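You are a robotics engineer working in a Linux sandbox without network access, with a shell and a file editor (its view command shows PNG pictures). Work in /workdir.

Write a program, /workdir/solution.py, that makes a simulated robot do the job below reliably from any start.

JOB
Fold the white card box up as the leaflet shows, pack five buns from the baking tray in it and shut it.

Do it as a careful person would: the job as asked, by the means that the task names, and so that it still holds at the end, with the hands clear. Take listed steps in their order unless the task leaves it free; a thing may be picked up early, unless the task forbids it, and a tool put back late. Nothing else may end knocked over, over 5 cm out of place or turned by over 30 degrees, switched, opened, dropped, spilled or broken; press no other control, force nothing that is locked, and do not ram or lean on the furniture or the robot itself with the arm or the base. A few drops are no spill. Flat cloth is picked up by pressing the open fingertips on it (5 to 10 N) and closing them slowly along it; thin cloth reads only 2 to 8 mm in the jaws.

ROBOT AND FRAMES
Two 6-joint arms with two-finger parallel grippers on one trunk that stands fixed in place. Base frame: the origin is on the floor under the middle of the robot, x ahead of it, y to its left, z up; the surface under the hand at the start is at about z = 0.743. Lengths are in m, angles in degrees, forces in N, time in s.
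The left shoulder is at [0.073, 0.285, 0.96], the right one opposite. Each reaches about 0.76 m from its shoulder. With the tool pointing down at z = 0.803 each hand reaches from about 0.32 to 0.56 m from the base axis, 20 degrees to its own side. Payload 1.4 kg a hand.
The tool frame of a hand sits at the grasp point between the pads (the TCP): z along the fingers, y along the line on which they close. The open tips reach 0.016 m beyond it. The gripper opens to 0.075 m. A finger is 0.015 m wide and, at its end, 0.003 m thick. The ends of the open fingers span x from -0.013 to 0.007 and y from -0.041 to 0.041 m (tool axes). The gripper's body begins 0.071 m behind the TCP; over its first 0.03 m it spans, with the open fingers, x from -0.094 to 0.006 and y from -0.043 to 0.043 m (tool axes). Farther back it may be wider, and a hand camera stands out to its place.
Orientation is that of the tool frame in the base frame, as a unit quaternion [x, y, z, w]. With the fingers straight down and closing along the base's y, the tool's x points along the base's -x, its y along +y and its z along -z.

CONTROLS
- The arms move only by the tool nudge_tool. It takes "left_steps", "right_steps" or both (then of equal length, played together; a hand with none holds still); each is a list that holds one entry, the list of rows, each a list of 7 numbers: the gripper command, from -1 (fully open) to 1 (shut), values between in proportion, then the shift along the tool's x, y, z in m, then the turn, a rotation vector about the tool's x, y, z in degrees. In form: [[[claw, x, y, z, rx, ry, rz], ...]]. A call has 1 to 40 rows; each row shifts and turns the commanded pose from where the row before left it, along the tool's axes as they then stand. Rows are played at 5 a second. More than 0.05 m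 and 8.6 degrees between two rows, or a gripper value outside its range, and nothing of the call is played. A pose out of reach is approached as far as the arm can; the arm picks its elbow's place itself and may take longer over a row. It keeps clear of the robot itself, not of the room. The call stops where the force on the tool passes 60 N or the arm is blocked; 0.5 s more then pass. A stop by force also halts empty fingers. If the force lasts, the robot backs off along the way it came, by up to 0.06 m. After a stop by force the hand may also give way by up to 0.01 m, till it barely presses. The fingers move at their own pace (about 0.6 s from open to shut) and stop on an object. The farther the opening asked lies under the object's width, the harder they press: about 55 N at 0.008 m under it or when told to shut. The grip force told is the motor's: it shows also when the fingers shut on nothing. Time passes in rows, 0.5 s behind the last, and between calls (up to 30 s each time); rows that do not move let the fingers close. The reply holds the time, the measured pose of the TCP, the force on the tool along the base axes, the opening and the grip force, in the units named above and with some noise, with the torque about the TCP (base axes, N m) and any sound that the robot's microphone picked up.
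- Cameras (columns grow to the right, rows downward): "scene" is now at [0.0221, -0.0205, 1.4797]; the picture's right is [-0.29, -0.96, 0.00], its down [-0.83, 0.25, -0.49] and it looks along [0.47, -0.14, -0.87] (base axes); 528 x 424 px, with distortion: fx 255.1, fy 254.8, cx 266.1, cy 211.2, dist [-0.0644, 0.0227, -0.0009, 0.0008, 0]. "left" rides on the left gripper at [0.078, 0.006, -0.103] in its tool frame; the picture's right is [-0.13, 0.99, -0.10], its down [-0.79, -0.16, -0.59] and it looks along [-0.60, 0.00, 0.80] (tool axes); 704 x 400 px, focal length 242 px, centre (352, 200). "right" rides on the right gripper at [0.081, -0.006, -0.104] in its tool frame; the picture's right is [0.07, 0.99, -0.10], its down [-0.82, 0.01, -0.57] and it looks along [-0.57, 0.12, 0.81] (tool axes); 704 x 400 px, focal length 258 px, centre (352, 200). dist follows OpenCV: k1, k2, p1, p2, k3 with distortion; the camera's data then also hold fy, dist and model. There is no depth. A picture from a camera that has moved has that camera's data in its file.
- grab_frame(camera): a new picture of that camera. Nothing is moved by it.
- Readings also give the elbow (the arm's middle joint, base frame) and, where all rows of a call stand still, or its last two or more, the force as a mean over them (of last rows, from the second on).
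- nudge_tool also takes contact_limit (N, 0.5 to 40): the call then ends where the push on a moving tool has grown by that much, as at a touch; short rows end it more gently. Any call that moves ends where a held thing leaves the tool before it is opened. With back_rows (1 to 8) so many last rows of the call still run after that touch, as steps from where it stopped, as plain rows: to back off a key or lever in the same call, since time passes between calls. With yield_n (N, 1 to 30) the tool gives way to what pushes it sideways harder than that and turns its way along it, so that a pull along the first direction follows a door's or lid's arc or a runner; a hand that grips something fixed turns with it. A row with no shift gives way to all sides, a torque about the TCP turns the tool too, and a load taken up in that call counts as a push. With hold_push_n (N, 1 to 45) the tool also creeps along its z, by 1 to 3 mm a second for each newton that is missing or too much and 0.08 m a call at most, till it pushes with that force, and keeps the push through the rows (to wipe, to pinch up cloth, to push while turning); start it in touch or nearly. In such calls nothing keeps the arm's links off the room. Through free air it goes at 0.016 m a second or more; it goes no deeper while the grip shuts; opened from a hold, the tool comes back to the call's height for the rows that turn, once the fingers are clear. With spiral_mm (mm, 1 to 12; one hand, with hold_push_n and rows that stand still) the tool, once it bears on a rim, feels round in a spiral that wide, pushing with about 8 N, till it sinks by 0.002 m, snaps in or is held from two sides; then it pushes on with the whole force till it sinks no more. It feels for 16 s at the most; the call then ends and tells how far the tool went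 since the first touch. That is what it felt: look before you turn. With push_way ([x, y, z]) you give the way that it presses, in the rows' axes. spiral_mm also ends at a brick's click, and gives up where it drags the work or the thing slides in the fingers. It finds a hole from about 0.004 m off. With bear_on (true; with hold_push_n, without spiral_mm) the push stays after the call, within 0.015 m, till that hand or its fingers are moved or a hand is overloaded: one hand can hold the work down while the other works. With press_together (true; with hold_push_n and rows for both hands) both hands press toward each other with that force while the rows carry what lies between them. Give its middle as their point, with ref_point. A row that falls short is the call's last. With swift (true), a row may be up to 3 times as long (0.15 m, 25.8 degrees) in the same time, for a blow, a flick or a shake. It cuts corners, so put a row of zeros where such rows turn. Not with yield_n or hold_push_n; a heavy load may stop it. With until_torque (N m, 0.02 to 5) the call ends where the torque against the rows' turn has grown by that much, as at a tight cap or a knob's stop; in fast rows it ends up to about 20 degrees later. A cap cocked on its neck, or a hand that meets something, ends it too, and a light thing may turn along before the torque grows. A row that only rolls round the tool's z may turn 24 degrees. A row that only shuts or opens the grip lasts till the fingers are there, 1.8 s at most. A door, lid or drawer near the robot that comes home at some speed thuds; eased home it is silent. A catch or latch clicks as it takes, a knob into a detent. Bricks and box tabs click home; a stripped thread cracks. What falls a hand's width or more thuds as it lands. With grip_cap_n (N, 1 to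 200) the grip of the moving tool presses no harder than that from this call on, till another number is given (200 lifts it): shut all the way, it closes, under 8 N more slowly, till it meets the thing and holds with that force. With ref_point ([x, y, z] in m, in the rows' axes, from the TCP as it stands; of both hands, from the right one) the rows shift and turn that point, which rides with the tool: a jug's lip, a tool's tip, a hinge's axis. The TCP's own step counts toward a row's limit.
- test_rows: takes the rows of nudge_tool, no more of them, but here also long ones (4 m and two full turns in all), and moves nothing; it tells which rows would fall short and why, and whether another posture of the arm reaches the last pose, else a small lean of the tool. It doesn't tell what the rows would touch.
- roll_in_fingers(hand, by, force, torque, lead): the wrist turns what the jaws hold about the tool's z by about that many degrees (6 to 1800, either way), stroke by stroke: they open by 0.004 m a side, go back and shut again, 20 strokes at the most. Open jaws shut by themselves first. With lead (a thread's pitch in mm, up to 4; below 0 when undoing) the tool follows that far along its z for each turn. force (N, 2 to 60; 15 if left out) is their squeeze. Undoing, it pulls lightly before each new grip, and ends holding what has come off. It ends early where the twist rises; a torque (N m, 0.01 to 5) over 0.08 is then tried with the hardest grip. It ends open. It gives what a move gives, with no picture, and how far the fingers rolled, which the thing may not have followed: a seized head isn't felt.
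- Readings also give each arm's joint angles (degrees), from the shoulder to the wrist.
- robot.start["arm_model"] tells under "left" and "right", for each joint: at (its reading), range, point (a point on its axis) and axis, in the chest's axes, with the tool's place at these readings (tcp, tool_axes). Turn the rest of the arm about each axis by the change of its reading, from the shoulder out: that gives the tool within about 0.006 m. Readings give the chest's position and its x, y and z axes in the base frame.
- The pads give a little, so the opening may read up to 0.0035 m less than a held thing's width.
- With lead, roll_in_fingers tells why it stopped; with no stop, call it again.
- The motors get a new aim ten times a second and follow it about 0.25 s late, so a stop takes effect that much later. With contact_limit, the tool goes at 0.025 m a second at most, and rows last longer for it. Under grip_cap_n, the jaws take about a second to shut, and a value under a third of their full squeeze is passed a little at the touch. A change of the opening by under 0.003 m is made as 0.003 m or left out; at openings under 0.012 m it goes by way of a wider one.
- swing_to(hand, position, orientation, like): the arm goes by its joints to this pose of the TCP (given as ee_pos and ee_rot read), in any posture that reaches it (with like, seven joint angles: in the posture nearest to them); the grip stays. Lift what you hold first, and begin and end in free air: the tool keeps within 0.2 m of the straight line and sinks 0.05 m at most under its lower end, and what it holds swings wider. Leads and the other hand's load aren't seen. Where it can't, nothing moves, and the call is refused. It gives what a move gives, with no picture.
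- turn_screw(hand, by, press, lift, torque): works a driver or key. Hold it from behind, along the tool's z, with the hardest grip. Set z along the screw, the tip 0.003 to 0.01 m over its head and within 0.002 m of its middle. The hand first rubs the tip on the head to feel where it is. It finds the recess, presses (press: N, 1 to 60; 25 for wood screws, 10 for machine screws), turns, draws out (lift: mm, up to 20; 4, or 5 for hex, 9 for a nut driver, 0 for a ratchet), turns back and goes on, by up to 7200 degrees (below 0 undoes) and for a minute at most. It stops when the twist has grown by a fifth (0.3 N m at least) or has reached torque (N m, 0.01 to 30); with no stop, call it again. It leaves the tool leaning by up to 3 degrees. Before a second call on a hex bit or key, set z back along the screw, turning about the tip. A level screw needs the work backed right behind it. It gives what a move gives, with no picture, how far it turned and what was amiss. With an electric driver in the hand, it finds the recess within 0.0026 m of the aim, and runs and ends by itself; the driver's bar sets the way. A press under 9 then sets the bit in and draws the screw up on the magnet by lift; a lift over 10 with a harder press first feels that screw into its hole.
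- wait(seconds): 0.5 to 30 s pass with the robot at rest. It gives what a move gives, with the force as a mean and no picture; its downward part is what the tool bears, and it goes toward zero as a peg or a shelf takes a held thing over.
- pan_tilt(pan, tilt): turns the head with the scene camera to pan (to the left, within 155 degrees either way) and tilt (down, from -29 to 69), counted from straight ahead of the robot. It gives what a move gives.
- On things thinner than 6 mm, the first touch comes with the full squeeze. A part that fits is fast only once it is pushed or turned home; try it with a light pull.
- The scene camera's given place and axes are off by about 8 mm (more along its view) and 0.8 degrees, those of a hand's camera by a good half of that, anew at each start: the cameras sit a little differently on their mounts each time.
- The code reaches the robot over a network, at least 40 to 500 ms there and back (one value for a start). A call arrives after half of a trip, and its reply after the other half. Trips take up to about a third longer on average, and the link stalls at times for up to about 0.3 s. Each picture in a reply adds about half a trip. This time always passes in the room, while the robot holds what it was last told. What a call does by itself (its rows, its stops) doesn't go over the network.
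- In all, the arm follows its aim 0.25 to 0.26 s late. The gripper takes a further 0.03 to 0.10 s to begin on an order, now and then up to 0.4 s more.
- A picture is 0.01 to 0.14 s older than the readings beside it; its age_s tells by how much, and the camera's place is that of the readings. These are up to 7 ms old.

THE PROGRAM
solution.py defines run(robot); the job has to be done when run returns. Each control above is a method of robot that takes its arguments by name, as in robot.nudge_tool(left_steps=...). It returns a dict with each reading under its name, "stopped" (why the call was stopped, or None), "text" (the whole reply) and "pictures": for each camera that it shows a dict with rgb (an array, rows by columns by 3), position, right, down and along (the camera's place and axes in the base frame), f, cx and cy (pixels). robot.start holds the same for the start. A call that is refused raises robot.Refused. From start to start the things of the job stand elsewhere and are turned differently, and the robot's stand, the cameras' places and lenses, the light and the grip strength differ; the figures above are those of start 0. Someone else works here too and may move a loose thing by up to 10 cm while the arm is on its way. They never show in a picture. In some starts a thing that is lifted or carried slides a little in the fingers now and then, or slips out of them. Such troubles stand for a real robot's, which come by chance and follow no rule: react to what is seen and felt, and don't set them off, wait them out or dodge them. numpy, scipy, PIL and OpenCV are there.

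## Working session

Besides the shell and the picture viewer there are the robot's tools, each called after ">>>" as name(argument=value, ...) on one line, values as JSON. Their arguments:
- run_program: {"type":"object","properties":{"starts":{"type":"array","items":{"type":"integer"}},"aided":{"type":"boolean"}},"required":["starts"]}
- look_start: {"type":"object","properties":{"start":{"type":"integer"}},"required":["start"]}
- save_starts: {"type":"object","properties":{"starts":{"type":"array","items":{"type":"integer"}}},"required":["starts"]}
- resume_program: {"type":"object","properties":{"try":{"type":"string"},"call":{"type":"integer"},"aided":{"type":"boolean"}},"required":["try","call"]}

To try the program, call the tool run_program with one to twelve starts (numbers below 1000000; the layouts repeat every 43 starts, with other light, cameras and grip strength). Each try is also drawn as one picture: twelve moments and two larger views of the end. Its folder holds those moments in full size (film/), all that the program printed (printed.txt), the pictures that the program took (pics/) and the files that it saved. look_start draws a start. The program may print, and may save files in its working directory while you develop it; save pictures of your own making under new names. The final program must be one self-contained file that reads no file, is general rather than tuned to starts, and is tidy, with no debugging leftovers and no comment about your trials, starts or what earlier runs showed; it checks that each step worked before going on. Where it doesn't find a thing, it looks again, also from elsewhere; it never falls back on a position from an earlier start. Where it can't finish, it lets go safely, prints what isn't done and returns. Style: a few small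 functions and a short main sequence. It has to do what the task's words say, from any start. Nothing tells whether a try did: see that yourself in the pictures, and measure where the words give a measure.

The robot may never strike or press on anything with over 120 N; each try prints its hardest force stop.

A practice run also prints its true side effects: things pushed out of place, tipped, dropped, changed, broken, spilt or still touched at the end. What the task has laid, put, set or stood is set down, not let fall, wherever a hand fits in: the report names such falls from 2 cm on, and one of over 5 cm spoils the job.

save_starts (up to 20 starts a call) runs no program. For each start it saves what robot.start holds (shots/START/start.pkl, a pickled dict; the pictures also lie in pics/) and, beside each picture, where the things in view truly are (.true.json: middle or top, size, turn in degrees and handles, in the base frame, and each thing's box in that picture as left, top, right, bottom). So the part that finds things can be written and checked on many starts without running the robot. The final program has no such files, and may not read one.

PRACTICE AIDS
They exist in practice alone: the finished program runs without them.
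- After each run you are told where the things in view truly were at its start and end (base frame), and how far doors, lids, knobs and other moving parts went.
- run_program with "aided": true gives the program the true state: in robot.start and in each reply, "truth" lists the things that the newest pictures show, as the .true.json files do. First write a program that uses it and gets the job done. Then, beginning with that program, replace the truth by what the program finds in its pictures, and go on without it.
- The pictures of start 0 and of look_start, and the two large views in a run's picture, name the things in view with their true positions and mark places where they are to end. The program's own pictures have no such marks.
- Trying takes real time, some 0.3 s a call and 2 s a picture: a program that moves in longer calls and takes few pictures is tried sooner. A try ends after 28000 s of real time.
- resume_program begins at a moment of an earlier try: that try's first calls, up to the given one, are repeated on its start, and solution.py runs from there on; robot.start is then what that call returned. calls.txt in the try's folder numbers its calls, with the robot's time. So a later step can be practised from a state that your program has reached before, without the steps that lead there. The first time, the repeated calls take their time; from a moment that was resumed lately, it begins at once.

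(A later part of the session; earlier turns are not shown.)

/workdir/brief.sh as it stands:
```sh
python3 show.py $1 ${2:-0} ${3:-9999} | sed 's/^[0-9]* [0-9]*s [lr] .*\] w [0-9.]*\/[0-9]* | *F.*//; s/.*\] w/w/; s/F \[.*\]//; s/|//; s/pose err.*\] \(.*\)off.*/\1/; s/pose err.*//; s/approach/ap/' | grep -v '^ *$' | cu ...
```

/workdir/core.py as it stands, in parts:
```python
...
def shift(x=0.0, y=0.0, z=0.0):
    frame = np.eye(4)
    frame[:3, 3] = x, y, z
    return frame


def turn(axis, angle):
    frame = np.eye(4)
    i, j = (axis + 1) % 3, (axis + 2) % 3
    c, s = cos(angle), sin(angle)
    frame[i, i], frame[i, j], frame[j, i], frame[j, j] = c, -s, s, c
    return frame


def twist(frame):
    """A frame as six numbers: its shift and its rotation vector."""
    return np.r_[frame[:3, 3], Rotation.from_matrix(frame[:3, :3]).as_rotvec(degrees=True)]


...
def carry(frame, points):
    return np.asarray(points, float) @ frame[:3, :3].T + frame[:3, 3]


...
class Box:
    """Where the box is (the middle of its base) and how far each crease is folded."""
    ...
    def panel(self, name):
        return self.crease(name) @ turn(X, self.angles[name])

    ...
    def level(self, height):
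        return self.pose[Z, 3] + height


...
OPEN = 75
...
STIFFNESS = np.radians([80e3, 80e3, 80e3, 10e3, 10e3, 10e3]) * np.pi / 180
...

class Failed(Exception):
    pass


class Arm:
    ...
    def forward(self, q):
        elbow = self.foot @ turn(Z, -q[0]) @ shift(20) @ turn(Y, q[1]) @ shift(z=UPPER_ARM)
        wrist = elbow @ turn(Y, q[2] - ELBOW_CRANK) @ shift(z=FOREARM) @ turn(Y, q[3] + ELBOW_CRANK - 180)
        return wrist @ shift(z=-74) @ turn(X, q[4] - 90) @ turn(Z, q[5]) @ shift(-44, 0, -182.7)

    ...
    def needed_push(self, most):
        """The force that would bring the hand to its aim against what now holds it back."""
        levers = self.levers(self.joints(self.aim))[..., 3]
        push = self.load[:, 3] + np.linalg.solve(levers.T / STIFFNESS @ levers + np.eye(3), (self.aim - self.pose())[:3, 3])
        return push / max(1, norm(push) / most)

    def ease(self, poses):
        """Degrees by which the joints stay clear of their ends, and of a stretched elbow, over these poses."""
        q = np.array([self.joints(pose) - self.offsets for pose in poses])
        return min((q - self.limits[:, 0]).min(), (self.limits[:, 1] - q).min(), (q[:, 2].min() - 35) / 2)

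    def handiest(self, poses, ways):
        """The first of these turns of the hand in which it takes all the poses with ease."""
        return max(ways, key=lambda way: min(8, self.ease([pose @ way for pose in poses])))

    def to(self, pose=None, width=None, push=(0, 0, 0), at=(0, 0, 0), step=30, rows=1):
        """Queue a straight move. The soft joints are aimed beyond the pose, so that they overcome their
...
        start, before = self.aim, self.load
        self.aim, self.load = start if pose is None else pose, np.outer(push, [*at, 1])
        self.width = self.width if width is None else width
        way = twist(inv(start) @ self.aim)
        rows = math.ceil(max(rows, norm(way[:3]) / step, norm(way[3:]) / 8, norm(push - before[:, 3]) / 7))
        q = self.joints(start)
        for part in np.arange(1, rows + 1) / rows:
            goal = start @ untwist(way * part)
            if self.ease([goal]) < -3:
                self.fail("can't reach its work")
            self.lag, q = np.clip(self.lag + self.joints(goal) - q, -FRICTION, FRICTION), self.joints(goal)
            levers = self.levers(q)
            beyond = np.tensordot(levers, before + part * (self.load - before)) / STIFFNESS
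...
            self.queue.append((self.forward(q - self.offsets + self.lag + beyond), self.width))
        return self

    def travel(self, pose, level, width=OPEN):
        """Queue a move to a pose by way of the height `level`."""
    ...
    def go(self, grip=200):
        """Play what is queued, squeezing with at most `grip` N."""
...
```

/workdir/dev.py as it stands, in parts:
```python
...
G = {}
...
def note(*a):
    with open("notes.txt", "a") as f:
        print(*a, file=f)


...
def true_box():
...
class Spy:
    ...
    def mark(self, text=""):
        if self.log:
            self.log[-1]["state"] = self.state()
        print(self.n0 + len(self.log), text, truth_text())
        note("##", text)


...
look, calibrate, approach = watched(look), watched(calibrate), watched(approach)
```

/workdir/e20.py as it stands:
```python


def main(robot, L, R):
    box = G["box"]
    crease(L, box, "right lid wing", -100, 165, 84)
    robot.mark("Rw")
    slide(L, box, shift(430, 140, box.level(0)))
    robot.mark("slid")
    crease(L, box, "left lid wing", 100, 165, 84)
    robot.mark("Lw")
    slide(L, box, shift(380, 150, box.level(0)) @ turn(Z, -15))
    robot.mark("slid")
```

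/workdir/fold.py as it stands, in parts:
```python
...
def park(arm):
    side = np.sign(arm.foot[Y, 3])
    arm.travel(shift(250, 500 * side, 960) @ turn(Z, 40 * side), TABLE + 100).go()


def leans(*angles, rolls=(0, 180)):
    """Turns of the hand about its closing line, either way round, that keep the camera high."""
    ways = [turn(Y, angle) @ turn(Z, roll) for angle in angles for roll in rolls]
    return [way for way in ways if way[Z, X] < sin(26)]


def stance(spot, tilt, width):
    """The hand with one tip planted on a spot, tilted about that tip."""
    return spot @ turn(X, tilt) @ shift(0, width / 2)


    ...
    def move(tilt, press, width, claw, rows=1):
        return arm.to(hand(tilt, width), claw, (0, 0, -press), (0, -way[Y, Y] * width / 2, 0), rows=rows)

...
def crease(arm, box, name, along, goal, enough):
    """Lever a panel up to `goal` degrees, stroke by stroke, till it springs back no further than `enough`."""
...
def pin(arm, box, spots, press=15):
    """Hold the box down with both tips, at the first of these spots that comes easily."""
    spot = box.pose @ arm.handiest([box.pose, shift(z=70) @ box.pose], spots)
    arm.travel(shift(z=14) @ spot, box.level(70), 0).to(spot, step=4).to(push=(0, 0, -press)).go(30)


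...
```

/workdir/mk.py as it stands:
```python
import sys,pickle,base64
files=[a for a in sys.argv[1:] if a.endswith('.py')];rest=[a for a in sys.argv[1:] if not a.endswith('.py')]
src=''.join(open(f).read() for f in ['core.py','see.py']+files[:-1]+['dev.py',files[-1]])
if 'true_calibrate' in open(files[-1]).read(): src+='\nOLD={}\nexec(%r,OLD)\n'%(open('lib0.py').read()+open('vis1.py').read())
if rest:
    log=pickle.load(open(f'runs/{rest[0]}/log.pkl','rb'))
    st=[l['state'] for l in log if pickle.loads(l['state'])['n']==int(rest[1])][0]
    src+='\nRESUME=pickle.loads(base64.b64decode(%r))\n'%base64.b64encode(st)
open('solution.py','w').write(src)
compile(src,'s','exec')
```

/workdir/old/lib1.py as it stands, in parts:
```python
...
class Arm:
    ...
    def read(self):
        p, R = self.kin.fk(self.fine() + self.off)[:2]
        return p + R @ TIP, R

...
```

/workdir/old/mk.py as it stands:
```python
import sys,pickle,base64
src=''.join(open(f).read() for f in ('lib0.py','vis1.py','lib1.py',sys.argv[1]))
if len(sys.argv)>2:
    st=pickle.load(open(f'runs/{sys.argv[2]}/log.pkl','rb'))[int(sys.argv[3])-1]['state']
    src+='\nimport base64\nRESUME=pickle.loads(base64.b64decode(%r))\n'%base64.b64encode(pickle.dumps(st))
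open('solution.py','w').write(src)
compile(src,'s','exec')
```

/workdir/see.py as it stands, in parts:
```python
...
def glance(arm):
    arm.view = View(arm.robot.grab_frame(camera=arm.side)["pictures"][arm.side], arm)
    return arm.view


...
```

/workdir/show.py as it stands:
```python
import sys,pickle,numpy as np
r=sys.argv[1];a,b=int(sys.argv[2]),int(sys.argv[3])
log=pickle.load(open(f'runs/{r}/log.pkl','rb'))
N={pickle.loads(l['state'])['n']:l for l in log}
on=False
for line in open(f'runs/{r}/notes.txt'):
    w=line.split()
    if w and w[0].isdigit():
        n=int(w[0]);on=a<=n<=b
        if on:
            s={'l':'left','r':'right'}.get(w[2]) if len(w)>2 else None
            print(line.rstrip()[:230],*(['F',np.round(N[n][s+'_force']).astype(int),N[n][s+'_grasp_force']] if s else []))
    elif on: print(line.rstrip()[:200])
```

```bash
cd /workdir && python3 - <<'E'
s=open('core.py').read()
s=s.replace('''            levers = self.levers(q)
            beyond = np.tensordot(levers, before + part * (self.load - before)) / STIFFNESS
            beyond /= max(1, norm(beyond @ levers[..., 3]) / 165)
            self.queue.append((self.forward(q - self.offsets + self.lag + beyond), self.width))
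''','''            self.queue.append((self.command(q, before + part * (self.load - before)), self.width))
''')
s=s.replace('''    def to(self, pose''','''    def room(self, pose):
        """How far the hand keeps from the robot's body, in mm."""
        parts = carry(inv(self.drift) @ pose, HAND)
        return np.maximum(parts[:, X] - 170, parts[:, Z] - 890).min()

    def command(self, q, load):
        """Where to aim the soft joints so that they overcome their friction and exert a load.
        Where that aim would lie in the robot's body, the push is slanted a little outward."""
        levers = self.levers(q)
        for slant in np.linspace(0, 0.2, 11):
            beyond = np.tensordot(levers, load - np.outer([slant, 0, 0], load[Z])) / STIFFNESS
            pose = self.forward(q - self.offsets + self.lag + beyond / max(1, norm(beyond @ levers[..., 3]) / 165))
            if self.room(pose) > 0:
                break
        return pose

    def to(self, pose''')
s=s.replace('''"""Queue a straight move. The soft joints are aimed beyond the pose, so that they overcome their
        friction and the hand exerts the force `push` at its point `at`."""''','''"""Queue a straight move, at whose end the hand exerts the force `push` at its point `at`."""''')
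s=s.replace('''

class Failed''','''HAND = [(0, 45, 0), (0, -45, 0), (0, 62, 95), (0, -62, 95), (-100, 0, 120), (95, 0, 95)]


class Failed''',1).replace("13.8\nHAND","13.8\nHAND").replace("13.8HAND","13.8\nHAND")
open('core.py','w').write(s)
E
sed -n 96,108p core.py; sed -i '/right lid wing/d; /"Rw"/d; /shift(430/d' e20.py; python3 mk.py fold.py e20.py 056_start7 604
```

```text
    def crease(self, name):
        parent, (x, y, heading), _ = PANELS[name]
        return (self.panel(parent) if parent else self.pose) @ shift(x, y) @ turn(Z, heading)

    def panel(self, name):
        return self.crease(name) @ turn(X, self.angles[name])

    def corners(self, name):
        return carry(self.panel(name), np.pad(PANELS[name][2], ((0, 0), (0, 1))))

    def level(self, height):
        return self.pose[Z, 3] + height
```

>>> resume_program(try="056_start7", call=604, aided=true)

```text
start 7: the program ran to its end; ended at 941 s after 93 calls; force stops 0; side effects: none; picture: runs/057_start7/film.png
truly, at the start (base frame, m): white card box middle [0.414, 0.245, 0.733], turned -1.0 degrees; bun middle [0.472, -0.262, 0.748], turned 77.0 degrees; white card box inside top [0.414, 0.246, 0.734], turned -1.0 degrees; bun middle [0.467, -0.172, 0.748], turned -101.0 degrees; bun middle [0.406, -0.224, 0.748], turned 42.0 degrees; bun middle [0.528, -0.089, 0.748], turned -33.0 degrees; bun middle [0.431, -0.041, 0.748], turned 81.0 degrees; white card box front wall middle [0.412, 0.123, 0.733], turned to -0.0 degrees (shut 90.0, open 0.0); white card box left front ear middle [0.296, 0.124, 0.733], turned to -0.0 degrees (shut 90.0, open 0.0); white card box wall top middle [0.412, 0.096, 0.733], turned to -0.0 degrees (shut 90.0, open 0.0);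 baking tray middle [0.461, -0.153, 0.736], turned -12.0 degrees; white card box inner wall middle [0.412, 0.068, 0.733], turned to 0.0 degrees (shut 90.0, open 0.0); white card box left side middle [0.297, 0.246, 0.733], turned to 0.0 degrees (shut 90.0, open 0.0); white card box right front ear middle [0.528, 0.121, 0.733], turned to -0.0 degrees (shut 90.0, open 0.0); white card box right side middle [0.53, 0.243, 0.733], turned to 0.0 degrees (shut 90.0, open 0.0); white card box back wall middle [0.415, 0.366, 0.733], turned to -0.0 degrees (shut 90.0, open 0.0)
truly, at the end (base frame, m): white card box middle [0.378, 0.149, 0.733], turned -15.0 degrees; bun middle [0.472, -0.262, 0.748], turned 77.0 degrees; white card box inside top [0.379, 0.15, 0.734], turned -15.0 degrees; bun middle [0.467, -0.172, 0.748], turned -101.0 degrees; bun middle [0.406, -0.224, 0.748], turned 42.0 degrees; bun middle [0.528, -0.089, 0.748], turned -33.0 degrees; bun middle [0.431, -0.041, 0.748], turned 81.0 degrees; white card box left back ear middle [0.341, 0.259, 0.757], turned to 81.1 degrees (shut 90.0, open 0.0); white card box back wall middle [0.409, 0.266, 0.733], turned to -0.1 degrees (shut 90.0, open 0.0); white card box right back ear middle [0.466, 0.226, 0.758], turned to 81.3 degrees (shut 90.0, open 0.0); white card box left lid wing middle [0.356, 0.403, 0.752], turned to 91.1 degrees (shut 90.0, open 0.0); white card box left side middle [0.29, 0.172, 0.757], turned to 89.3 degrees (shut 90.0, open 0.0); white card box lid middle [0.439, 0.378, 0.733], turned to 0.1 degrees (shut 90.0, open 0.0); white card box right lid wing middle [0.523, 0.359, 0.752], turned to 93.2 degrees (shut 90.0, open 0.0); white card box right side middle [0.467, 0.125, 0.757],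 turned to 89.2 degrees (shut 90.0, open 0.0); white card box lid flap middle [0.462, 0.465, 0.753], turned to 93.0 degrees (shut 90.0, open 0.0)
truly, parts that move: white card box front wall turns from 90 (shut) to 0 (open) degrees: -0 at the start, -0 to 89.4 on the way, 89.4 at the end; white card box left front ear turns from 90 (shut) to 0 (open) degrees: -0 at the start, -0 to -0 on the way, -0 at the end; white card box wall top turns from 90 (shut) to 0 (open) degrees: -0 at the start, -0 to 88.4 on the way, 88.3 at the end; white card box inner wall turns from 90 (shut) to 0 (open) degrees: 0 at the start, 0 to 0 on the way, 0 at the end; white card box left side turns from 90 (shut) to 0 (open) degrees: 0 at the start, 0 to 89.3 on the way, 89.3 at the end; white card box right front ear turns from 90 (shut) to 0 (open) degrees: -0 at the start, -0 to -0 on the way, -0 at the end; white card box right side turns from 90 (shut) to 0 (open) degrees: 0 at the start, 0 to 89.2 on the way, 89.2 at the end; white card box back wall turns from 90 (shut) to 0 (open) degrees: -0 at the start, -0.1 to 0.1 on the way, -0.1 at the end
606 slid box 429 142 733 0 Ls89 Rs89 LF?82 RF?90 LB81 RB81 fw?89 wt?88 iw?91 Rw93 fl93
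690 Lw box 428 142 733 1 Ls89 Rs89 LF?82 RF?90 LB81 RB81 fw?89 wt?88 iw?91 Lw91 Rw93 fl93
697 slid box 378 149 733 -15 Ls89 Rs89 LF?82 RF?90 LB81 RB81 fw?89 wt?88 iw?91 Lw91 Rw93 fl93
```

```bash
cd /workdir && sh brief.sh 057_start7 | sed 's/LF 90.82//g; s/LB 86.81//g'
```

```text
w 75.0/75 429 142 733 0 Ls89 Rs89 LB81 RB81 Rw93 fl93 0.0; ap 0.80   ;w 62.6/52 Lw15 19.5;w 60.7/52 Lw29 19.0;w 58.7/52 Lw42 12.0;w 41.9/40 429 142 733 1 Lw21 0.0; look 0.59   Lw -2/21 ; ap 0.64   Lw -2/21 ;w 62.8/52 428 142 733 1 18.8;w 60.3/52 Lw36 19.6;w 56.6/52 Lw52 16.6;w 52.9/52 Lw66 0.0;w 46.2/40 Lw79 7.0;w 43.2/40 Lw76 6.9;w 74.7/75 428 142 733 0 Lw41 0.0; look 0.68   Lw 9/41 ; ap 0.53   Lw 9/41 ;w 57.0/40 428 142 733 1 0.1;w 49.0/40 Lw68 5.8;w 40.0/40 Lw90 0.2;w 39.8/40 Lw96 0.0;w 74.7/75 Lw54 0.0; look 0.69   Lw 49/54 ; ap 0.63   Lw 49/54 ;w 36.3/15 Lw102 5.4;w 29.2/15 Lw128 5.2;w 15.0/15 Lw160 0.7;w 14.5/15 Lw159 0.0;w 74.7/75 Lw91 0.0; look 0.79   Lw 87/91 ;
## Lw;w 75.0/75 378 149 733 -15 0.0; look 0.70   Lw 87/91 ;
## slid;
```

```bash
cd /workdir && cat >> fold.py <<'E'


def raise_back(arm, box, peak=70):
    """Lift the lid by a wing, which may swivel in the fingers, so that the back wall's crease gives."""
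    def hold(angle):
        return box.crease("back wall") @ turn(X, angle) @ shift(-87, 150, 22) @ turn(X, -0.6 * angle)

    start = box.angles["back wall"]
    way = arm.handiest([hold(start), hold(peak)], [turn(Z, -90), turn(Z, 90)])
    note("way", twist(way), arm.ease([hold(start) @ way, hold(peak) @ way]))
    arm.travel(hold(start) @ way, hold(start)[Z, 3] + 60, 30).to(width=0, rows=5).go(30)
    for angle in [*np.linspace(start, peak, 8), peak, peak, *np.linspace(peak, 0.5 * peak, 3)]:
        arm.to(hold(angle) @ way, push=arm.needed_push(8), rows=3).go(30)
    arm.to().to(width=30, rows=3).to(arm.aim @ shift(z=50)).to(width=OPEN, rows=2).go(30)
    box.angles["back wall"] = angle


def shut(arm, box):
    """Push the lid over from behind with both fingertips and ease it down."""
    def behind(angle):
        posed = Box(box.pose)
        posed.angles.update({"back wall": min(angle, 88), "lid": max(0, angle - 88)})
        along = np.interp(angle, (60, 90, 130), (182, 130, 130))
        below = np.interp(angle, (60, 90), (30, 0))
        return box.pose @ shift(*carry(inv(box.pose) @ posed.panel("lid"), [0, along, -8])) @ turn(X, -20) @ shift(z=-below) @ turn(Z, 90)

    start = box.angles["back wall"]
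    note("ease", [round(arm.ease([behind(a)])) for a in range(30, 181, 15)])
    arm.travel(behind(start) @ shift(25), behind(start)[Z, 3] + 90).go()
    for angle in np.arange(start, 188, 8):
        arm.to(behind(angle), push=arm.needed_push(12), rows=3).go()
        glance(arm)
E
cat > e22.py <<'E'


def main(robot, L, R):
    box = G["box"]
    L.travel(box.pose @ shift(-87, 246, 100) @ turn(Z, -90), 0).go()
    pin(R, box, [shift(0, 10, 1.5) @ turn(X, 30) @ way for way in leans(0, -10, -20)], 18)
    look(L, box)
    raise_back(L, box)
    robot.mark("raised")
    R.to().travel(box.pose @ shift(0, -112, 8) @ turn(X, 30) @ turn(Z, 90), box.level(90)).go()
    robot.grab_frame(camera="scene")
    robot.mark("blocked")
    box.angles["back wall"] = true_box().angles["back wall"]
    shut(L, box)
    robot.grab_frame(camera="scene")
    robot.mark("shut")
    L.to().to(shift(z=60) @ L.aim, step=5).go()
    robot.wait(seconds=3)
    robot.grab_frame(camera="scene")
    robot.mark("off")
E
python3 mk.py fold.py e22.py 057_start7 697
```

```text
(no output)
```

>>> resume_program(try="057_start7", call=697, aided=true)

```text
start 7: the program ran to its end; ended at 993 s after 44 calls; force stops 0; side effects: the hand isn't clear of bun box; picture: runs/058_start7/film.png
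truly, at the start (base frame, m): white card box middle [0.414, 0.245, 0.733], turned -1.0 degrees; bun middle [0.472, -0.262, 0.748], turned 77.0 degrees; white card box inside top [0.414, 0.246, 0.734], turned -1.0 degrees; bun middle [0.467, -0.172, 0.748], turned -101.0 degrees; bun middle [0.406, -0.224, 0.748], turned 42.0 degrees; bun middle [0.528, -0.089, 0.748], turned -33.0 degrees; bun middle [0.431, -0.041, 0.748], turned 81.0 degrees; white card box front wall middle [0.412, 0.123, 0.733], turned to -0.0 degrees (shut 90.0, open 0.0); white card box left front ear middle [0.296, 0.124, 0.733], turned to -0.0 degrees (shut 90.0, open 0.0); white card box wall top middle [0.412, 0.096, 0.733], turned to -0.0 degrees (shut 90.0, open 0.0); baking tray middle [0.461, -0.153, 0.736], turned -12.0 degrees; white card box inner wall middle [0.412, 0.068, 0.733], turned to 0.0 degrees (shut 90.0, open 0.0); white card box left side middle [0.297, 0.246, 0.733], turned to 0.0 degrees (shut 90.0, open 0.0); white card box right front ear middle [0.528, 0.121, 0.733], turned to -0.0 degrees (shut 90.0, open 0.0); white card box right side middle [0.53, 0.243, 0.733], turned to 0.0 degrees (shut 90.0, open 0.0); white card box back wall middle [0.415, 0.366, 0.733], turned to -0.0 degrees (shut 90.0, open 0.0)
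truly, at the end (base frame, m): white card box middle [0.38, 0.149, 0.733], turned -15.0 degrees; white card box inside top [0.38, 0.151, 0.734], turned -15.0 degrees; bun middle [0.406, -0.224, 0.748], turned 42.0 degrees; bun middle [0.528, -0.089, 0.748], turned -33.0 degrees; bun middle [0.431, -0.041, 0.748], turned 81.0 degrees; white card box front wall middle [0.354, 0.056, 0.757], turned to 89.5 degrees (shut 90.0, open 0.0); white card box inner wall middle [0.356, 0.063, 0.758], turned to 96.2 degrees (shut 90.0, open 0.0); white card box wall top middle [0.355, 0.059, 0.782], turned to 82.8 degrees (shut 90.0, open 0.0); white card box left front ear middle [0.295, 0.076, 0.758], turned to 89.9 degrees (shut 90.0, open 0.0); white card box left lid wing middle [0.355, 0.388, 0.803], turned to 90.1 degrees (shut 90.0, open 0.0); white card box lid middle [0.44, 0.369, 0.784], turned to -1.9 degrees (shut 90.0, open 0.0); white card box right side middle [0.469, 0.125, 0.757], turned to 88.7 degrees (shut 90.0, open 0.0); white card box lid flap middle [0.461, 0.443, 0.834], turned to 93.1 degrees (shut 90.0, open 0.0); white card box left side middle [0.291, 0.174, 0.757], turned to 88.7 degrees (shut 90.0, open 0.0); white card box left back ear middle [0.343, 0.26, 0.758], turned to 81.8 degrees (shut 90.0, open 0.0); white card box back wall middle [0.412, 0.264, 0.742], turned to 22.5 degrees (shut 90.0, open 0.0)
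truly, parts that move: white card box front wall turns from 90 (shut) to 0 (open) degrees: -0 at the start, -0 to 89.5 on the way, 89.5 at the end; white card box left front ear turns from 90 (shut) to 0 (open) degrees: -0 at the start, -0 to 89.9 on the way, 89.9 at the end; white card box wall top turns from 90 (shut) to 0 (open) degrees: -0 at the start, -0 to 88.3 on the way, 82.8 at the end; white card box inner wall turns from 90 (shut) to 0 (open) degrees: 0 at the start, 0 to 96.2 on the way, 96.2 at the end; white card box left side turns from 90 (shut) to 0 (open) degrees: 0 at the start, 0 to 89.3 on the way, 88.7 at the end; white card box right front ear turns from 90 (shut) to 0 (open) degrees: -0 at the start, -0 to -0 on the way, -0 at the end; white card box right side turns from 90 (shut) to 0 (open) degrees: 0 at the start, 0 to 89.2 on the way, 88.7 at the end; white card box back wall turns from 90 (shut) to 0 (open) degrees: -0 at the start, -0.1 to 75.1 on the way, 22.5 at the end
738 raised box 380 149 733 -15 Ls89 Rs89 LF90 RF?90 LB82 RB82 fw90 wt83 iw96 bw?61 lid?5 Lw90 Rw?93 fl?93
741 blocked box 380 149 733 -15 Ls89 Rs89 LF90 RF?90 LB82 RB?82 fw90 wt83 iw96 bw?61 lid-2 Lw90 Rw?93 fl93
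Traceback (most recent call last):
  File "solution.py", line 878, in run
    main(spy, G["left"], G["right"])
    ~~~~^^^^^^^^^^^^^^^^^^^^^^^^^^^^
  File "solution.py", line 913, in main
    shut(L, box)
    ~~~~^^^^^^^^
  File "solution.py", line 766, in shut
    arm.travel(behind(start) @ shift(25), behind(start)[Z, 3] + 90).go()
    ~~~~~~~~~~^^^^^^^^^^^^^^^^^^^^^^^^^^^^^^^^^^^^^^^^^^^^^^^^^^^^^
  File "solution.py", line 242, in travel
    self.to(self.forward(q), width, step=48)
    ~~~~~~~^^^^^^^^^^^^^^^^^^^^^^^^^^^^^^^^^
  File "solution.py", line 231, in to
    self.fail("can't reach its work")
    ~~~~~~~~~^^^^^^^^^^^^^^^^^^^^^^^^
  File "solution.py", line 149, in fail
    raise Failed(f"the {self.side} arm {why}")
<run_path>.Failed: the left arm can't reach its work
```

```bash
cd /workdir && python3 show.py 058_start7 0 9999 | cut -c1-150
```

```text
701 947s l [-88 244 100] err [-1 -2  0  0  0  1] w 75.0/75 | 378 149 733 -15 Ls89 Rs89 LB81 RB81 Lw91 Rw93 fl93 F [ 1  1 -1] 0.0
703 954s r [-8  3 -7] err [-8 -7 -9 -2  1  1] w 0.0/0 | 379 149 733 -15 F [ 0  0 20] 16.8
705 957s l [-109   95  100] err [-1  0  0 -1  0  0] w 75.0/75 | F [1 0 0] 0.0
    look 0.69 pose err [ 2.6 -0.6  0.6 -0.9] LB 86/81 Lw 87/91 off [-0.  -0.1 -0.1 -0.1  0.1 -0. ]
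way [ 0.  0.  0.  0.  0. 90.] 32.3382624699278
708 966s l [-86 249  22] err [1 3 0 1 0 0] w 29.7/0 | LF90 F [3 1 0] 0.0
710 969s l [-92 248  21] err [-5  1 -1  0  2  0] w 2.3/0 | Lw92 F [-1  1  1] 32.3
712 970s l [-92 247  21] err [-5  0 -1  0  2  0] w 2.3/0 | F [-1  0  0] 32.2
714 971s l [-91 243  41] err [-4  3 -7  1  2  0] w 2.3/0 | lid-7 F [ 0  0 -5] 32.4
716 972s l [-89 233  68] err [-2  3 -4  1  1  0] w 2.3/0 | F [ 0  2 -6] 32.4
718 974s l [-85 217  92] err [ 2  2 -2  2  0  0] w 2.3/0 | 381 150 733 -16 RB82 wt84 iw95 Lw91 F [ 0  1 -6] 28.9
720 975s l [-85 198 112] err [ 2  1 -1  1  0  0] w 2.3/0 | RB85 fw90 wt83 iw96 lid-7 F [ 1  2 -6] 29.3
722 976s l [-85 177 127] err [ 2  1 -2  1  0  0] w 2.3/0 | bw54 lid-8 F [ 0  0 -7] 29.5
724 978s l [-86 154 139] err [ 1  1 -2  1  0  0] w 2.3/0 | RB87 bw64 Lw90 F [ 2  1 -8] 28.9
726 979s l [-86 134 147] err [ 1  6 -1  2  0  0] w 2.3/0 | 380 150 734 -16 RB88 bw74 lid-12 F [  0   3 -12] 29.0
728 980s l [-87 131 147] err [ 0  4 -1  2  1  0] w 2.3/0 | 379 149 734 -15 tilt 1 lid-13 F [  5   0 -10] 29.1
730 982s l [-88 131 147] err [-1  4 -2  2  1  0] w 2.3/0 | bw75 F [  1   2 -10] 29.2
732 983s l [-88 130 147] err [-1  3 -2  2  1  0] w 2.3/0 | F [ -5   6 -12] 28.5
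734 984s l [-89 161 134] err [-2 -9  2 -1  0 -1] w 2.3/0 | 380 149 733 -15 RB87 bw61 lid-10 F [-3 -1 -7] 28.7
736 985s l [-89 193 113] err [ -2 -14   9  -3   0   0] w 2.3/0 | RB84 lid5 F [-4 -1 -1] 28.8
738 988s l [-84 195 156] err [3 1 4 0 0 0] w 75.0/75 | LB82 RB82 F [2 0 0] 0.0
## raised
740 993s r [  -1 -117   -1] err [-1 -5 -9 -1 -1  0] w 75.0/75 | lid-2 F [-1 -2  5] 0.0
## blocked
ease [6, 5, 5, 9, 14, 18, 23, 29, 33, 31, 30]
```

```bash
cd /workdir && cat > e23.py <<'E'


def main(robot, L, R):
    box = G["box"]
    box.angles["back wall"] = 22
    shut(L, box)
    robot.grab_frame(camera="scene")
    robot.mark("shut")
    L.to().to(shift(z=60) @ L.aim, step=5).go()
    robot.wait(seconds=3)
    robot.grab_frame(camera="scene")
    robot.mark("off")
E
sed -i 's/@ turn(X, -20) @ shift(z=-below)/@ turn(X, np.interp(angle, (40, 120), (0, -22))) @ shift(z=-below)/' fold.py; python3 mk.py fold.py e23.py 058_start7 741
```

```text
(no output)
```

>>> resume_program(try="058_start7", call=741, aided=true)

```text
start 7: the program ran to its end; ended at 1032 s after 72 calls; force stops 0; side effects: bun box lid is still touched; bun box front is still touched; bun box flap is still touched; picture: runs/059_start7/film.png
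truly, at the start (base frame, m): white card box middle [0.414, 0.245, 0.733], turned -1.0 degrees; bun middle [0.472, -0.262, 0.748], turned 77.0 degrees; white card box inside top [0.414, 0.246, 0.734], turned -1.0 degrees; bun middle [0.467, -0.172, 0.748], turned -101.0 degrees; bun middle [0.406, -0.224, 0.748], turned 42.0 degrees; bun middle [0.528, -0.089, 0.748], turned -33.0 degrees; bun middle [0.431, -0.041, 0.748], turned 81.0 degrees; white card box front wall middle [0.412, 0.123, 0.733], turned to -0.0 degrees (shut 90.0, open 0.0); white card box left front ear middle [0.296, 0.124, 0.733], turned to -0.0 degrees (shut 90.0, open 0.0); white card box wall top middle [0.412, 0.096, 0.733], turned to -0.0 degrees (shut 90.0, open 0.0); baking tray middle [0.461, -0.153, 0.736], turned -12.0 degrees; white card box inner wall middle [0.412, 0.068, 0.733], turned to 0.0 degrees (shut 90.0, open 0.0); white card box left side middle [0.297, 0.246, 0.733], turned to 0.0 degrees (shut 90.0, open 0.0); white card box right front ear middle [0.528, 0.121, 0.733], turned to -0.0 degrees (shut 90.0, open 0.0); white card box right side middle [0.53, 0.243, 0.733], turned to 0.0 degrees (shut 90.0, open 0.0); white card box back wall middle [0.415, 0.366, 0.733], turned to -0.0 degrees (shut 90.0, open 0.0)
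truly, at the end (base frame, m): white card box middle [0.381, 0.142, 0.733], turned -15.0 degrees; bun middle [0.406, -0.224, 0.748], turned 42.0 degrees; bun middle [0.528, -0.089, 0.748], turned -33.0 degrees; bun middle [0.431, -0.041, 0.748], turned 81.0 degrees; white card box front wall middle [0.357, 0.049, 0.757], turned to 90.5 degrees (shut 90.0, open 0.0); white card box lid middle [0.387, 0.164, 0.836], turned to 52.7 degrees (shut 90.0, open 0.0); white card box wall top middle [0.358, 0.053, 0.782], turned to 82.6 degrees (shut 90.0, open 0.0); white card box lid flap middle [0.366, 0.082, 0.874], turned to 92.8 degrees (shut 90.0, open 0.0); white card box right lid wing middle [0.467, 0.129, 0.823], turned to 93.2 degrees (shut 90.0, open 0.0); white card box left lid wing middle [0.299, 0.172, 0.823], turned to 90.1 degrees (shut 90.0, open 0.0); white card box back wall middle [0.406, 0.236, 0.757], turned to 90.5 degrees (shut 90.0, open 0.0); white card box left side middle [0.292, 0.165, 0.757], turned to 88.8 degrees (shut 90.0, open 0.0); white card box right back ear middle [0.467, 0.216, 0.758], turned to 90.1 degrees (shut 90.0, open 0.0); white card box left back ear middle [0.342, 0.249, 0.758], turned to 90.1 degrees (shut 90.0, open 0.0); baking tray middle [0.461, -0.153, 0.736], turned -12.0 degrees; card box leaflet middle [0.749, 0.202, 0.864], turned -89.0 degrees
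truly, parts that move: white card box front wall turns from 90 (shut) to 0 (open) degrees: -0 at the start, -0 to 90.5 on the way, 90.5 at the end; white card box left front ear turns from 90 (shut) to 0 (open) degrees: -0 at the start, -0 to -0 on the way, -0 at the end; white card box wall top turns from 90 (shut) to 0 (open) degrees: -0 at the start, -0 to 88.3 on the way, 82.6 at the end; white card box inner wall turns from 90 (shut) to 0 (open) degrees: 0 at the start, 0 to 96.5 on the way, 96.5 at the end; white card box left side turns from 90 (shut) to 0 (open) degrees: 0 at the start, 0 to 89.3 on the way, 88.8 at the end; white card box right front ear turns from 90 (shut) to 0 (open) degrees: -0 at the start, -0 to -0 on the way, -0 at the end; white card box right side turns from 90 (shut) to 0 (open) degrees: 0 at the start, 0 to 89.2 on the way, 88.8 at the end; white card box back wall turns from 90 (shut) to 0 (open) degrees: -0 at the start, -0.1 to 90.6 on the way, 90.5 at the end
809 shut box 381 143 733 -15 Ls89 Rs?89 LF?90 RF?90 LB90 RB90 fw90 wt83 iw?96 bw?91 lid53 Lw90 Rw93 fl93
813 off box 381 142 733 -15 Ls89 Rs?89 LF?90 RF?90 LB90 RB90 fw90 wt83 iw?96 bw?91 lid53 Lw90 Rw93 fl93
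```

```bash
cd /workdir && python3 show.py 059_start7 0 9999 | cut -c1-150
```

```text
745 997s l [  2 340  52] err [2 1 2 0 0 0] w 75.0/75 | 380 149 733 -15 Ls89 Rs89 RB82 fw90 wt83 bw22 lid-2 Lw90 Rw93 fl93 F [0 0 1] 0.1
747 998s l [  1 316  51] err [1 2 1 1 0 0] w 75.0/75 | 379 144 733 -15 bw23 F [-5  0  1] 0.0
750 1000s l [  0 303  78] err [ 0  2 -1  0  0  0] w 75.0/75 | bw28 F [ 1  2 -1] 0.1
753 1001s l [  0 284 105] err [ 0  0 -1  0  1  0] w 75.0/75 | RB83 bw32 lid7 F [5 4 1] 0.0
756 1002s l [ -2 261 133] err [-2 -2  1  0  1  0] w 75.0/75 | 379 145 733 -15 RB85 bw43 lid4 F [-5 -2 -2] 0.0
759 1004s l [ -1 237 152] err [-1  0 -1  0  1  0] w 75.0/75 | 379 144 733 -15 RB86 bw50 F [2 2 0] 0.0
762 1005s l [  0 209 170] err [0 1 0 1 0 0] w 75.0/75 | 379 144 733 -16 LB87 RB87 bw58 lid5 F [3 2 0] 0.1
765 1006s l [  0 174 180] err [0 0 1 1 0 0] w 75.0/75 | 379 144 733 -15 LB88 RB88 bw65 lid6 F [4 1 0] 0.1
768 1008s l [  1 146 182] err [1 2 0 1 0 0] w 75.0/75 | bw71 lid7 F [6 2 1] 0.1
771 1009s l [  0 118 181] err [0 1 0 1 0 0] w 75.0/75 | LB89 RB89 bw79 lid8 F [7 1 1] 0.1
774 1010s l [  0  98 179] err [ 0  1 -1  0  0  0] w 75.0/75 | bw85 F [1 1 2] 0.1
777 1012s l [  1  78 179] err [ 1 -1  1  0  1  0] w 75.0/75 | LB90 RB90 bw90 F [6 2 0] 0.0
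780 1013s l [  0  63 175] err [0 1 0 1 1 0] w 75.0/75 | lid15 F [1 3 0] 0.0
783 1014s l [ -1  45 169] err [-1  0  1  1  0  0] w 75.0/75 | lid23 F [2 2 1] 0.1
786 1016s l [ -1  27 161] err [-1 -1  1  0  0  0] w 75.0/75 | lid32 F [1 1 0] 0.1
789 1017s l [  0  13 150] err [ 0 -1  1  0  0  0] w 75.0/75 | 379 144 733 -16 lid39 F [0 2 1] 0.0
792 1018s l [  0  -2 136] err [ 0 -3  0  0  0  0] w 75.0/75 | lid48 F [-4  2  2] 0.1
795 1020s l [  0  -8 128] err [0 2 6 0 0 0] w 75.0/75 | lid53 F [2 3 5] 0.1
798 1021s l [  1 -10 127] err [ 1  9 21 -1  0  0] w 75.0/75 | 380 144 733 -15 F [ 2 11 17] 0.1
801 1022s l [  0 -11 123] err [ 0 15 34 -1  0  1] w 75.0/75 | 381 143 733 -15 bw91 F [ 3 18 30] 0.0
804 1024s l [ -1 -12 120] err [-1 18 49 -1  0  1] w 75.0/75 | F [ 3 24 39] 0.2
807 1025s l [  0 -12 119] err [ 0 20 66 -3  0  2] w 75.0/75 | F [ 2 29 48] 0.6
## shut
811 1029s l [  3 -12 128] err [ 3 20 15  2 -1  1] w 75.0/75 | 381 142 733 -15 F [ 5 11  8] 0.0
812 wait |
## off
```

```bash
cd /workdir && python3 - <<'E'
s=open('fold.py').read()
s=s.replace('''    arm.travel(behind(start) @ shift(25), behind(start)[Z, 3] + 90).go()
''','''    if start < 100:
        arm.travel(behind(start) @ shift(25), behind(start)[Z, 3] + 90).go()
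''')
open('fold.py','w').write(s)
s=open('e23.py').read()
s=s.replace('''] = 22
''','''] = 134
    R.to(R.aim @ shift(-20, 0, 60))
    park(R)
''')
open('e23.py','w').write(s)
E
python3 mk.py fold.py e23.py 059_start7 790
```

```text
(no output)
```

>>> resume_program(try="059_start7", call=790, aided=true)

```text
start 7: the program ran to its end; ended at 1041 s after 30 calls; force stops 0; side effects: bun box lid is still touched; picture: runs/060_start7/film.png
truly, at the start (base frame, m): white card box middle [0.414, 0.245, 0.733], turned -1.0 degrees; bun middle [0.472, -0.262, 0.748], turned 77.0 degrees; white card box inside top [0.414, 0.246, 0.734], turned -1.0 degrees; bun middle [0.467, -0.172, 0.748], turned -101.0 degrees; bun middle [0.406, -0.224, 0.748], turned 42.0 degrees; bun middle [0.528, -0.089, 0.748], turned -33.0 degrees; bun middle [0.431, -0.041, 0.748], turned 81.0 degrees; white card box front wall middle [0.412, 0.123, 0.733], turned to -0.0 degrees (shut 90.0, open 0.0); white card box left front ear middle [0.296, 0.124, 0.733], turned to -0.0 degrees (shut 90.0, open 0.0); white card box wall top middle [0.412, 0.096, 0.733], turned to -0.0 degrees (shut 90.0, open 0.0); baking tray middle [0.461, -0.153, 0.736], turned -12.0 degrees; white card box inner wall middle [0.412, 0.068, 0.733], turned to 0.0 degrees (shut 90.0, open 0.0); white card box left side middle [0.297, 0.246, 0.733], turned to 0.0 degrees (shut 90.0, open 0.0); white card box right front ear middle [0.528, 0.121, 0.733], turned to -0.0 degrees (shut 90.0, open 0.0); white card box right side middle [0.53, 0.243, 0.733], turned to 0.0 degrees (shut 90.0, open 0.0); white card box back wall middle [0.415, 0.366, 0.733], turned to -0.0 degrees (shut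 90.0, open 0.0)
truly, at the end (base frame, m): white card box middle [0.377, 0.129, 0.733], turned -16.0 degrees; bun middle [0.472, -0.262, 0.748], turned 77.0 degrees; bun middle [0.467, -0.172, 0.748], turned -101.0 degrees; bun middle [0.406, -0.224, 0.748], turned 42.0 degrees; bun middle [0.528, -0.089, 0.748], turned -33.0 degrees; bun middle [0.431, -0.041, 0.748], turned 81.0 degrees; white card box lid middle [0.383, 0.147, 0.825], turned to 64.6 degrees (shut 90.0, open 0.0); white card box lid flap middle [0.358, 0.061, 0.851], turned to 92.0 degrees (shut 90.0, open 0.0); white card box right lid wing middle [0.462, 0.111, 0.81], turned to 93.2 degrees (shut 90.0, open 0.0); white card box left lid wing middle [0.296, 0.16, 0.81], turned to 90.1 degrees (shut 90.0, open 0.0); white card box wall top middle [0.351, 0.039, 0.782], turned to 82.6 degrees (shut 90.0, open 0.0); white card box right side middle [0.466, 0.103, 0.757], turned to 88.7 degrees (shut 90.0, open 0.0); white card box front wall middle [0.35, 0.036, 0.757], turned to 89.5 degrees (shut 90.0, open 0.0); white card box left side middle [0.289, 0.154, 0.757], turned to 88.7 degrees (shut 90.0, open 0.0); baking tray middle [0.461, -0.153, 0.736], turned -12.0 degrees; card box leaflet middle [0.749, 0.202, 0.864], turned -89.0 degrees
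truly, parts that move: white card box front wall turns from 90 (shut) to 0 (open) degrees: -0 at the start, -0 to 89.5 on the way, 89.5 at the end; white card box left front ear turns from 90 (shut) to 0 (open) degrees: -0 at the start, -0 to -0 on the way, -0 at the end; white card box wall top turns from 90 (shut) to 0 (open) degrees: -0 at the start, -0 to 82.8 on the way, 82.6 at the end; white card box inner wall turns from 90 (shut) to 0 (open) degrees: 0 at the start, 0 to 96.5 on the way, 96.5 at the end; white card box left side turns from 90 (shut) to 0 (open) degrees: 0 at the start, 0 to 88.7 on the way, 88.7 at the end; white card box right front ear turns from 90 (shut) to 0 (open) degrees: -0 at the start, -0 to -0 on the way, -0 at the end; white card box right side turns from 90 (shut) to 0 (open) degrees: 0 at the start, 0 to 88.7 on the way, 88.7 at the end; white card box back wall turns from 90 (shut) to 0 (open) degrees: -0 at the start, -0 to 90.5 on the way, 86.7 at the end
816 shut box 379 134 733 -15 Ls89 Rs?89 LF?90 RF?90 LB90 RB90 fw90 wt83 iw?96 bw90 lid77 Lw90 Rw93 fl93
820 off box 377 129 733 -16 Ls89 Rs89 LF?90 RF?90 LB?89 RB89 fw90 wt83 iw?96 bw87 lid65 Lw90 Rw93 fl92
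```

```bash
cd /workdir && python3 show.py 060_start7 0 9999 | cut -c1-150
```

```text
794 1025s r [  49 -658  229] err [ 1  1  3 -2 -1  0] w 75.0/75 | 379 143 733 -16 Ls89 Rs89 LB90 RB90 wt83 iw96 bw90 lid39 Lw90 Rw93 fl93 F [ 0  1 -1] 
ease [19, 20, 14, 14, 16, 18, 23, 29, 34, 32, 31]
796 1026s l [  0  13 150] err [0 0 1 0 0 0] w 75.0/75 | F [-4  0  0] 0.0
799 1027s l [  1  -2 136] err [ 1 -3  0  0  0  0] w 75.0/75 | 379 142 733 -16 lid48 F [1 0 2] 0.0
802 1029s l [  1 -12 122] err [ 1 -2  0  0  0  0] w 75.0/75 | lid56 F [0 0 1] 0.1
805 1030s l [  1 -19 105] err [1 1 0 0 0 0] w 75.0/75 | lid64 F [-4  1  2] 0.0
808 1032s l [  1 -27  89] err [ 1 -1  0  0  0  0] w 75.0/75 | lid72 F [1 0 2] 0.0
811 1033s l [  1 -29  79] err [1 1 8 0 0 0] w 74.7/75 | lid77 F [0 2 6] 0.0
814 1034s l [  3 -36  78] err [ 3 -4 25 -3 -1  0] w 75.0/75 | 379 134 733 -15 F [-1  6 15] 0.0
## shut
818 1038s l [  0 -33 114] err [ 0 -1  1  0  0  0] w 75.0/75 | 377 129 733 -16 LB89 RB89 bw87 lid65 fl92 F [0 0 0] 0.1
819 wait |
## off
```

View /workdir/runs/060_start7/film.png

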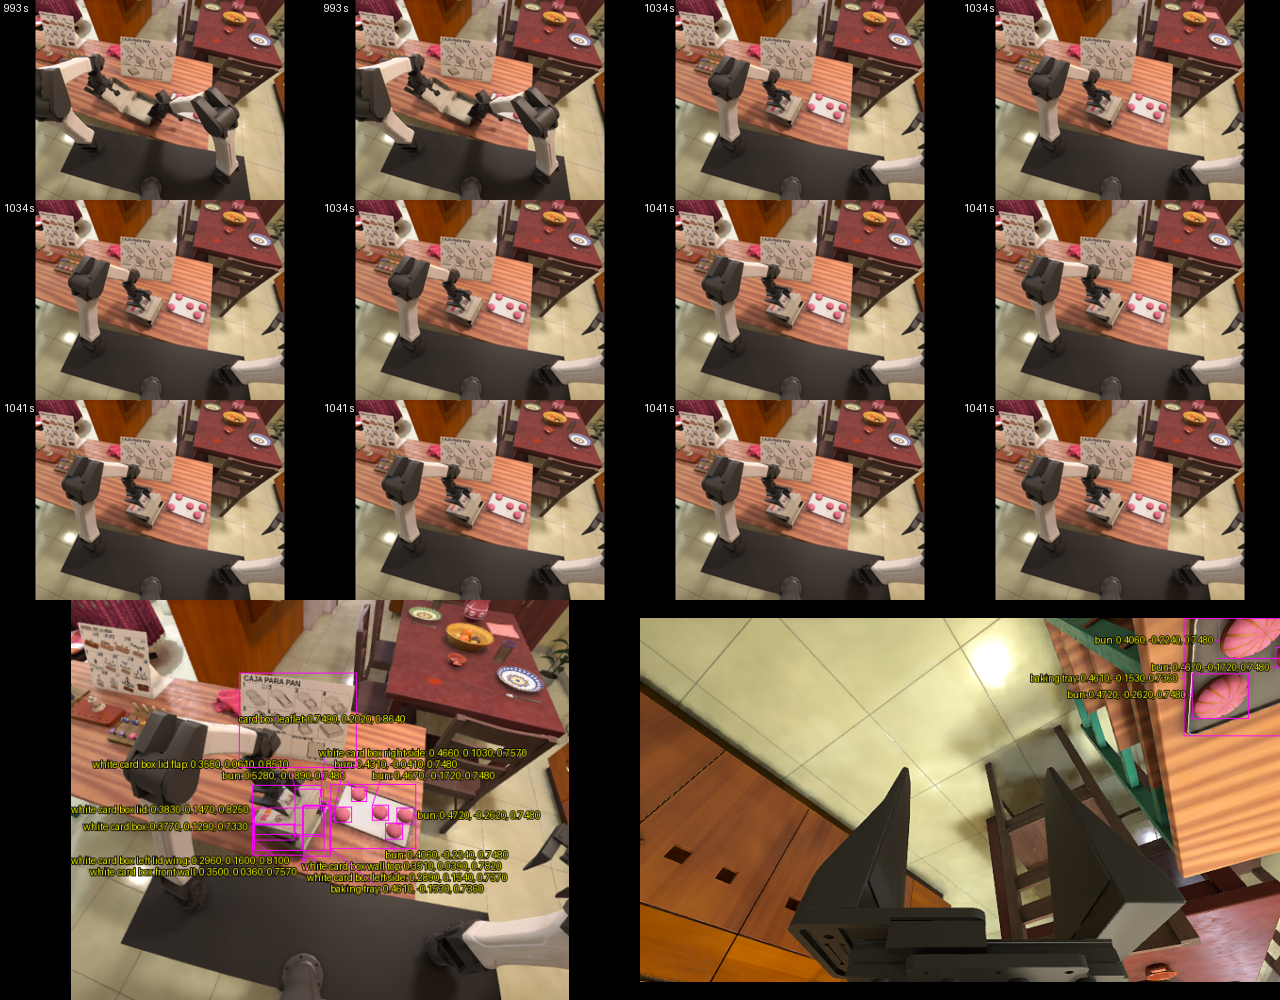

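```bash
cd /workdir && python3 - <<'E'
s=open('fold.py').read()
a=s.index("def shut")
s=s[:a]+'''def shut(arm, helper, box):
    """Push the lid over with one finger behind it, and tuck the flap in with the other."""
    def astride(angle, tilt=0, width=OPEN):
        posed = Box(box.pose)
        posed.angles.update({"back wall": min(angle, 90), "lid": max(0, angle - 90)})
        spot = carry(inv(box.pose) @ posed.panel("lid"), [0, np.interp(angle, (65, 90), (182, 137)), -2])
        return stance(box.pose @ shift(*spot) @ shift(z=np.interp(angle, (65, 90), (-20, 0))), -tilt, -width) @ turn(Y, -10)

    start = box.angles["back wall"]
    note("ease", [round(arm.ease([astride(a)])) for a in range(30, 181, 15)])
    arm.travel(astride(start) @ shift(0, 15), astride(start)[Z, 3] + 75).go()
    for angle in np.arange(start, 136, 8):
        arm.to(astride(angle), push=arm.needed_push(6), rows=2).go()
    helper.to(helper.aim @ shift(-20, 0, 60))
    park(helper)
    for angle, tilt, width in (142, 0, OPEN), (150, 0, OPEN), (158, 0, 62), (158, -4, 47), (158, -6, 44), (165, -13, 44), (172, -20, 44), (174, -20, 55), (176, 0, OPEN), (180, 8, OPEN), (182, 8, OPEN), (182, 8, OPEN), (182, 8, OPEN):
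        arm.to(astride(angle, tilt, width), width, arm.needed_push(12), (0, width / 2, 0), rows=3).go(8)
        glance(arm)
'''
open('fold.py','w').write(s)
E
cat > e23.py <<'E'


def main(robot, L, R):
    box = G["box"]
    box.angles["back wall"] = 22
    shut(L, R, box)
    robot.grab_frame(camera="scene")
    robot.mark("shut")
    for _ in range(4):
        L.to(shift(z=10) @ L.aim, step=5).go()
    robot.wait(seconds=3)
    robot.grab_frame(camera="scene")
    robot.mark("off")
E
python3 mk.py fold.py e23.py 058_start7 741
```

```text
(no output)
```

>>> resume_program(try="058_start7", call=741, aided=true)

```text
start 7: the program ran to its end; ended at 1011 s after 31 calls; force stops 0; side effects: bun box lid is still touched; bun box front is still touched; picture: runs/061_start7/film.png
truly, at the start (base frame, m): white card box middle [0.414, 0.245, 0.733], turned -1.0 degrees; bun middle [0.472, -0.262, 0.748], turned 77.0 degrees; white card box inside top [0.414, 0.246, 0.734], turned -1.0 degrees; bun middle [0.467, -0.172, 0.748], turned -101.0 degrees; bun middle [0.406, -0.224, 0.748], turned 42.0 degrees; bun middle [0.528, -0.089, 0.748], turned -33.0 degrees; bun middle [0.431, -0.041, 0.748], turned 81.0 degrees; white card box front wall middle [0.412, 0.123, 0.733], turned to -0.0 degrees (shut 90.0, open 0.0); white card box left front ear middle [0.296, 0.124, 0.733], turned to -0.0 degrees (shut 90.0, open 0.0); white card box wall top middle [0.412, 0.096, 0.733], turned to -0.0 degrees (shut 90.0, open 0.0); baking tray middle [0.461, -0.153, 0.736], turned -12.0 degrees; white card box inner wall middle [0.412, 0.068, 0.733], turned to 0.0 degrees (shut 90.0, open 0.0); white card box left side middle [0.297, 0.246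, 0.733], turned to 0.0 degrees (shut 90.0, open 0.0); white card box right front ear middle [0.528, 0.121, 0.733], turned to -0.0 degrees (shut 90.0, open 0.0); white card box right side middle [0.53, 0.243, 0.733], turned to 0.0 degrees (shut 90.0, open 0.0); white card box back wall middle [0.415, 0.366, 0.733], turned to -0.0 degrees (shut 90.0, open 0.0)
truly, at the end (base frame, m): white card box middle [0.378, 0.145, 0.733], turned -15.0 degrees; white card box inside top [0.379, 0.146, 0.734], turned -15.0 degrees; bun middle [0.406, -0.224, 0.748], turned 42.0 degrees; bun middle [0.528, -0.089, 0.748], turned -33.0 degrees; bun middle [0.431, -0.041, 0.748], turned 81.0 degrees; white card box lid flap middle [0.378, 0.145, 0.938], turned to 93.1 degrees (shut 90.0, open 0.0); white card box front wall middle [0.352, 0.051, 0.757], turned to 89.5 degrees (shut 90.0, open 0.0); white card box wall top middle [0.353, 0.054, 0.782], turned to 82.3 degrees (shut 90.0, open 0.0); white card box lid middle [0.394, 0.2, 0.865], turned to 24.6 degrees (shut 90.0, open 0.0); white card box left lid wing middle [0.305, 0.205, 0.859], turned to 90.1 degrees (shut 90.0, open 0.0); white card box right lid wing middle [0.471, 0.159, 0.859], turned to 93.2 degrees (shut 90.0, open 0.0); white card box right side middle [0.467, 0.12, 0.757], turned to 88.7 degrees (shut 90.0, open 0.0); white card box left side middle [0.29, 0.169, 0.757], turned to 88.7 degrees (shut 90.0, open 0.0); white card box back wall middle [0.404, 0.237, 0.757], turned to 90.5 degrees (shut 90.0, open 0.0); white card box left back ear middle [0.341, 0.252, 0.758], turned to 90.0 degrees (shut 90.0, open 0.0); white card box right back ear middle [0.465, 0.217, 0.758], turned to 90.0 degrees (shut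 90.0, open 0.0)
truly, parts that move: white card box front wall turns from 90 (shut) to 0 (open) degrees: -0 at the start, -0 to 89.5 on the way, 89.5 at the end; white card box left front ear turns from 90 (shut) to 0 (open) degrees: -0 at the start, -0 to -0 on the way, -0 at the end; white card box wall top turns from 90 (shut) to 0 (open) degrees: -0 at the start, -0 to 82.8 on the way, 82.3 at the end; white card box inner wall turns from 90 (shut) to 0 (open) degrees: 0 at the start, 0 to 0 on the way, 0 at the end; white card box left side turns from 90 (shut) to 0 (open) degrees: 0 at the start, 0 to 88.7 on the way, 88.7 at the end; white card box right front ear turns from 90 (shut) to 0 (open) degrees: -0 at the start, -0 to -0 on the way, -0 at the end; white card box right side turns from 90 (shut) to 0 (open) degrees: 0 at the start, 0 to 88.7 on the way, 88.7 at the end; white card box back wall turns from 90 (shut) to 0 (open) degrees: -0 at the start, -0 to 90.5 on the way, 90.5 at the end
Traceback (most recent call last):
  File "solution.py", line 881, in run
    main(spy, G["left"], G["right"])
    ~~~~^^^^^^^^^^^^^^^^^^^^^^^^^^^^
  File "solution.py", line 908, in main
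    shut(L, R, box)
    ~~~~^^^^^^^^^^^
  File "solution.py", line 767, in shut
    arm.to(astride(angle), push=arm.needed_push(6), rows=2).go()
    ~~~~~~~~~~~~~~~~~~~~~~~~~~~~~~~~~~~~~~~~~~~~~~~~~~~~~~~~~~^^
  File "solution.py", line 258, in go
    self.fail("has no room for its work")
    ~~~~~~~~~^^^^^^^^^^^^^^^^^^^^^^^^^^^^
  File "solution.py", line 149, in fail
    raise Failed(f"the {self.side} arm {why}")
<run_path>.Failed: the left arm has no room for its work
```

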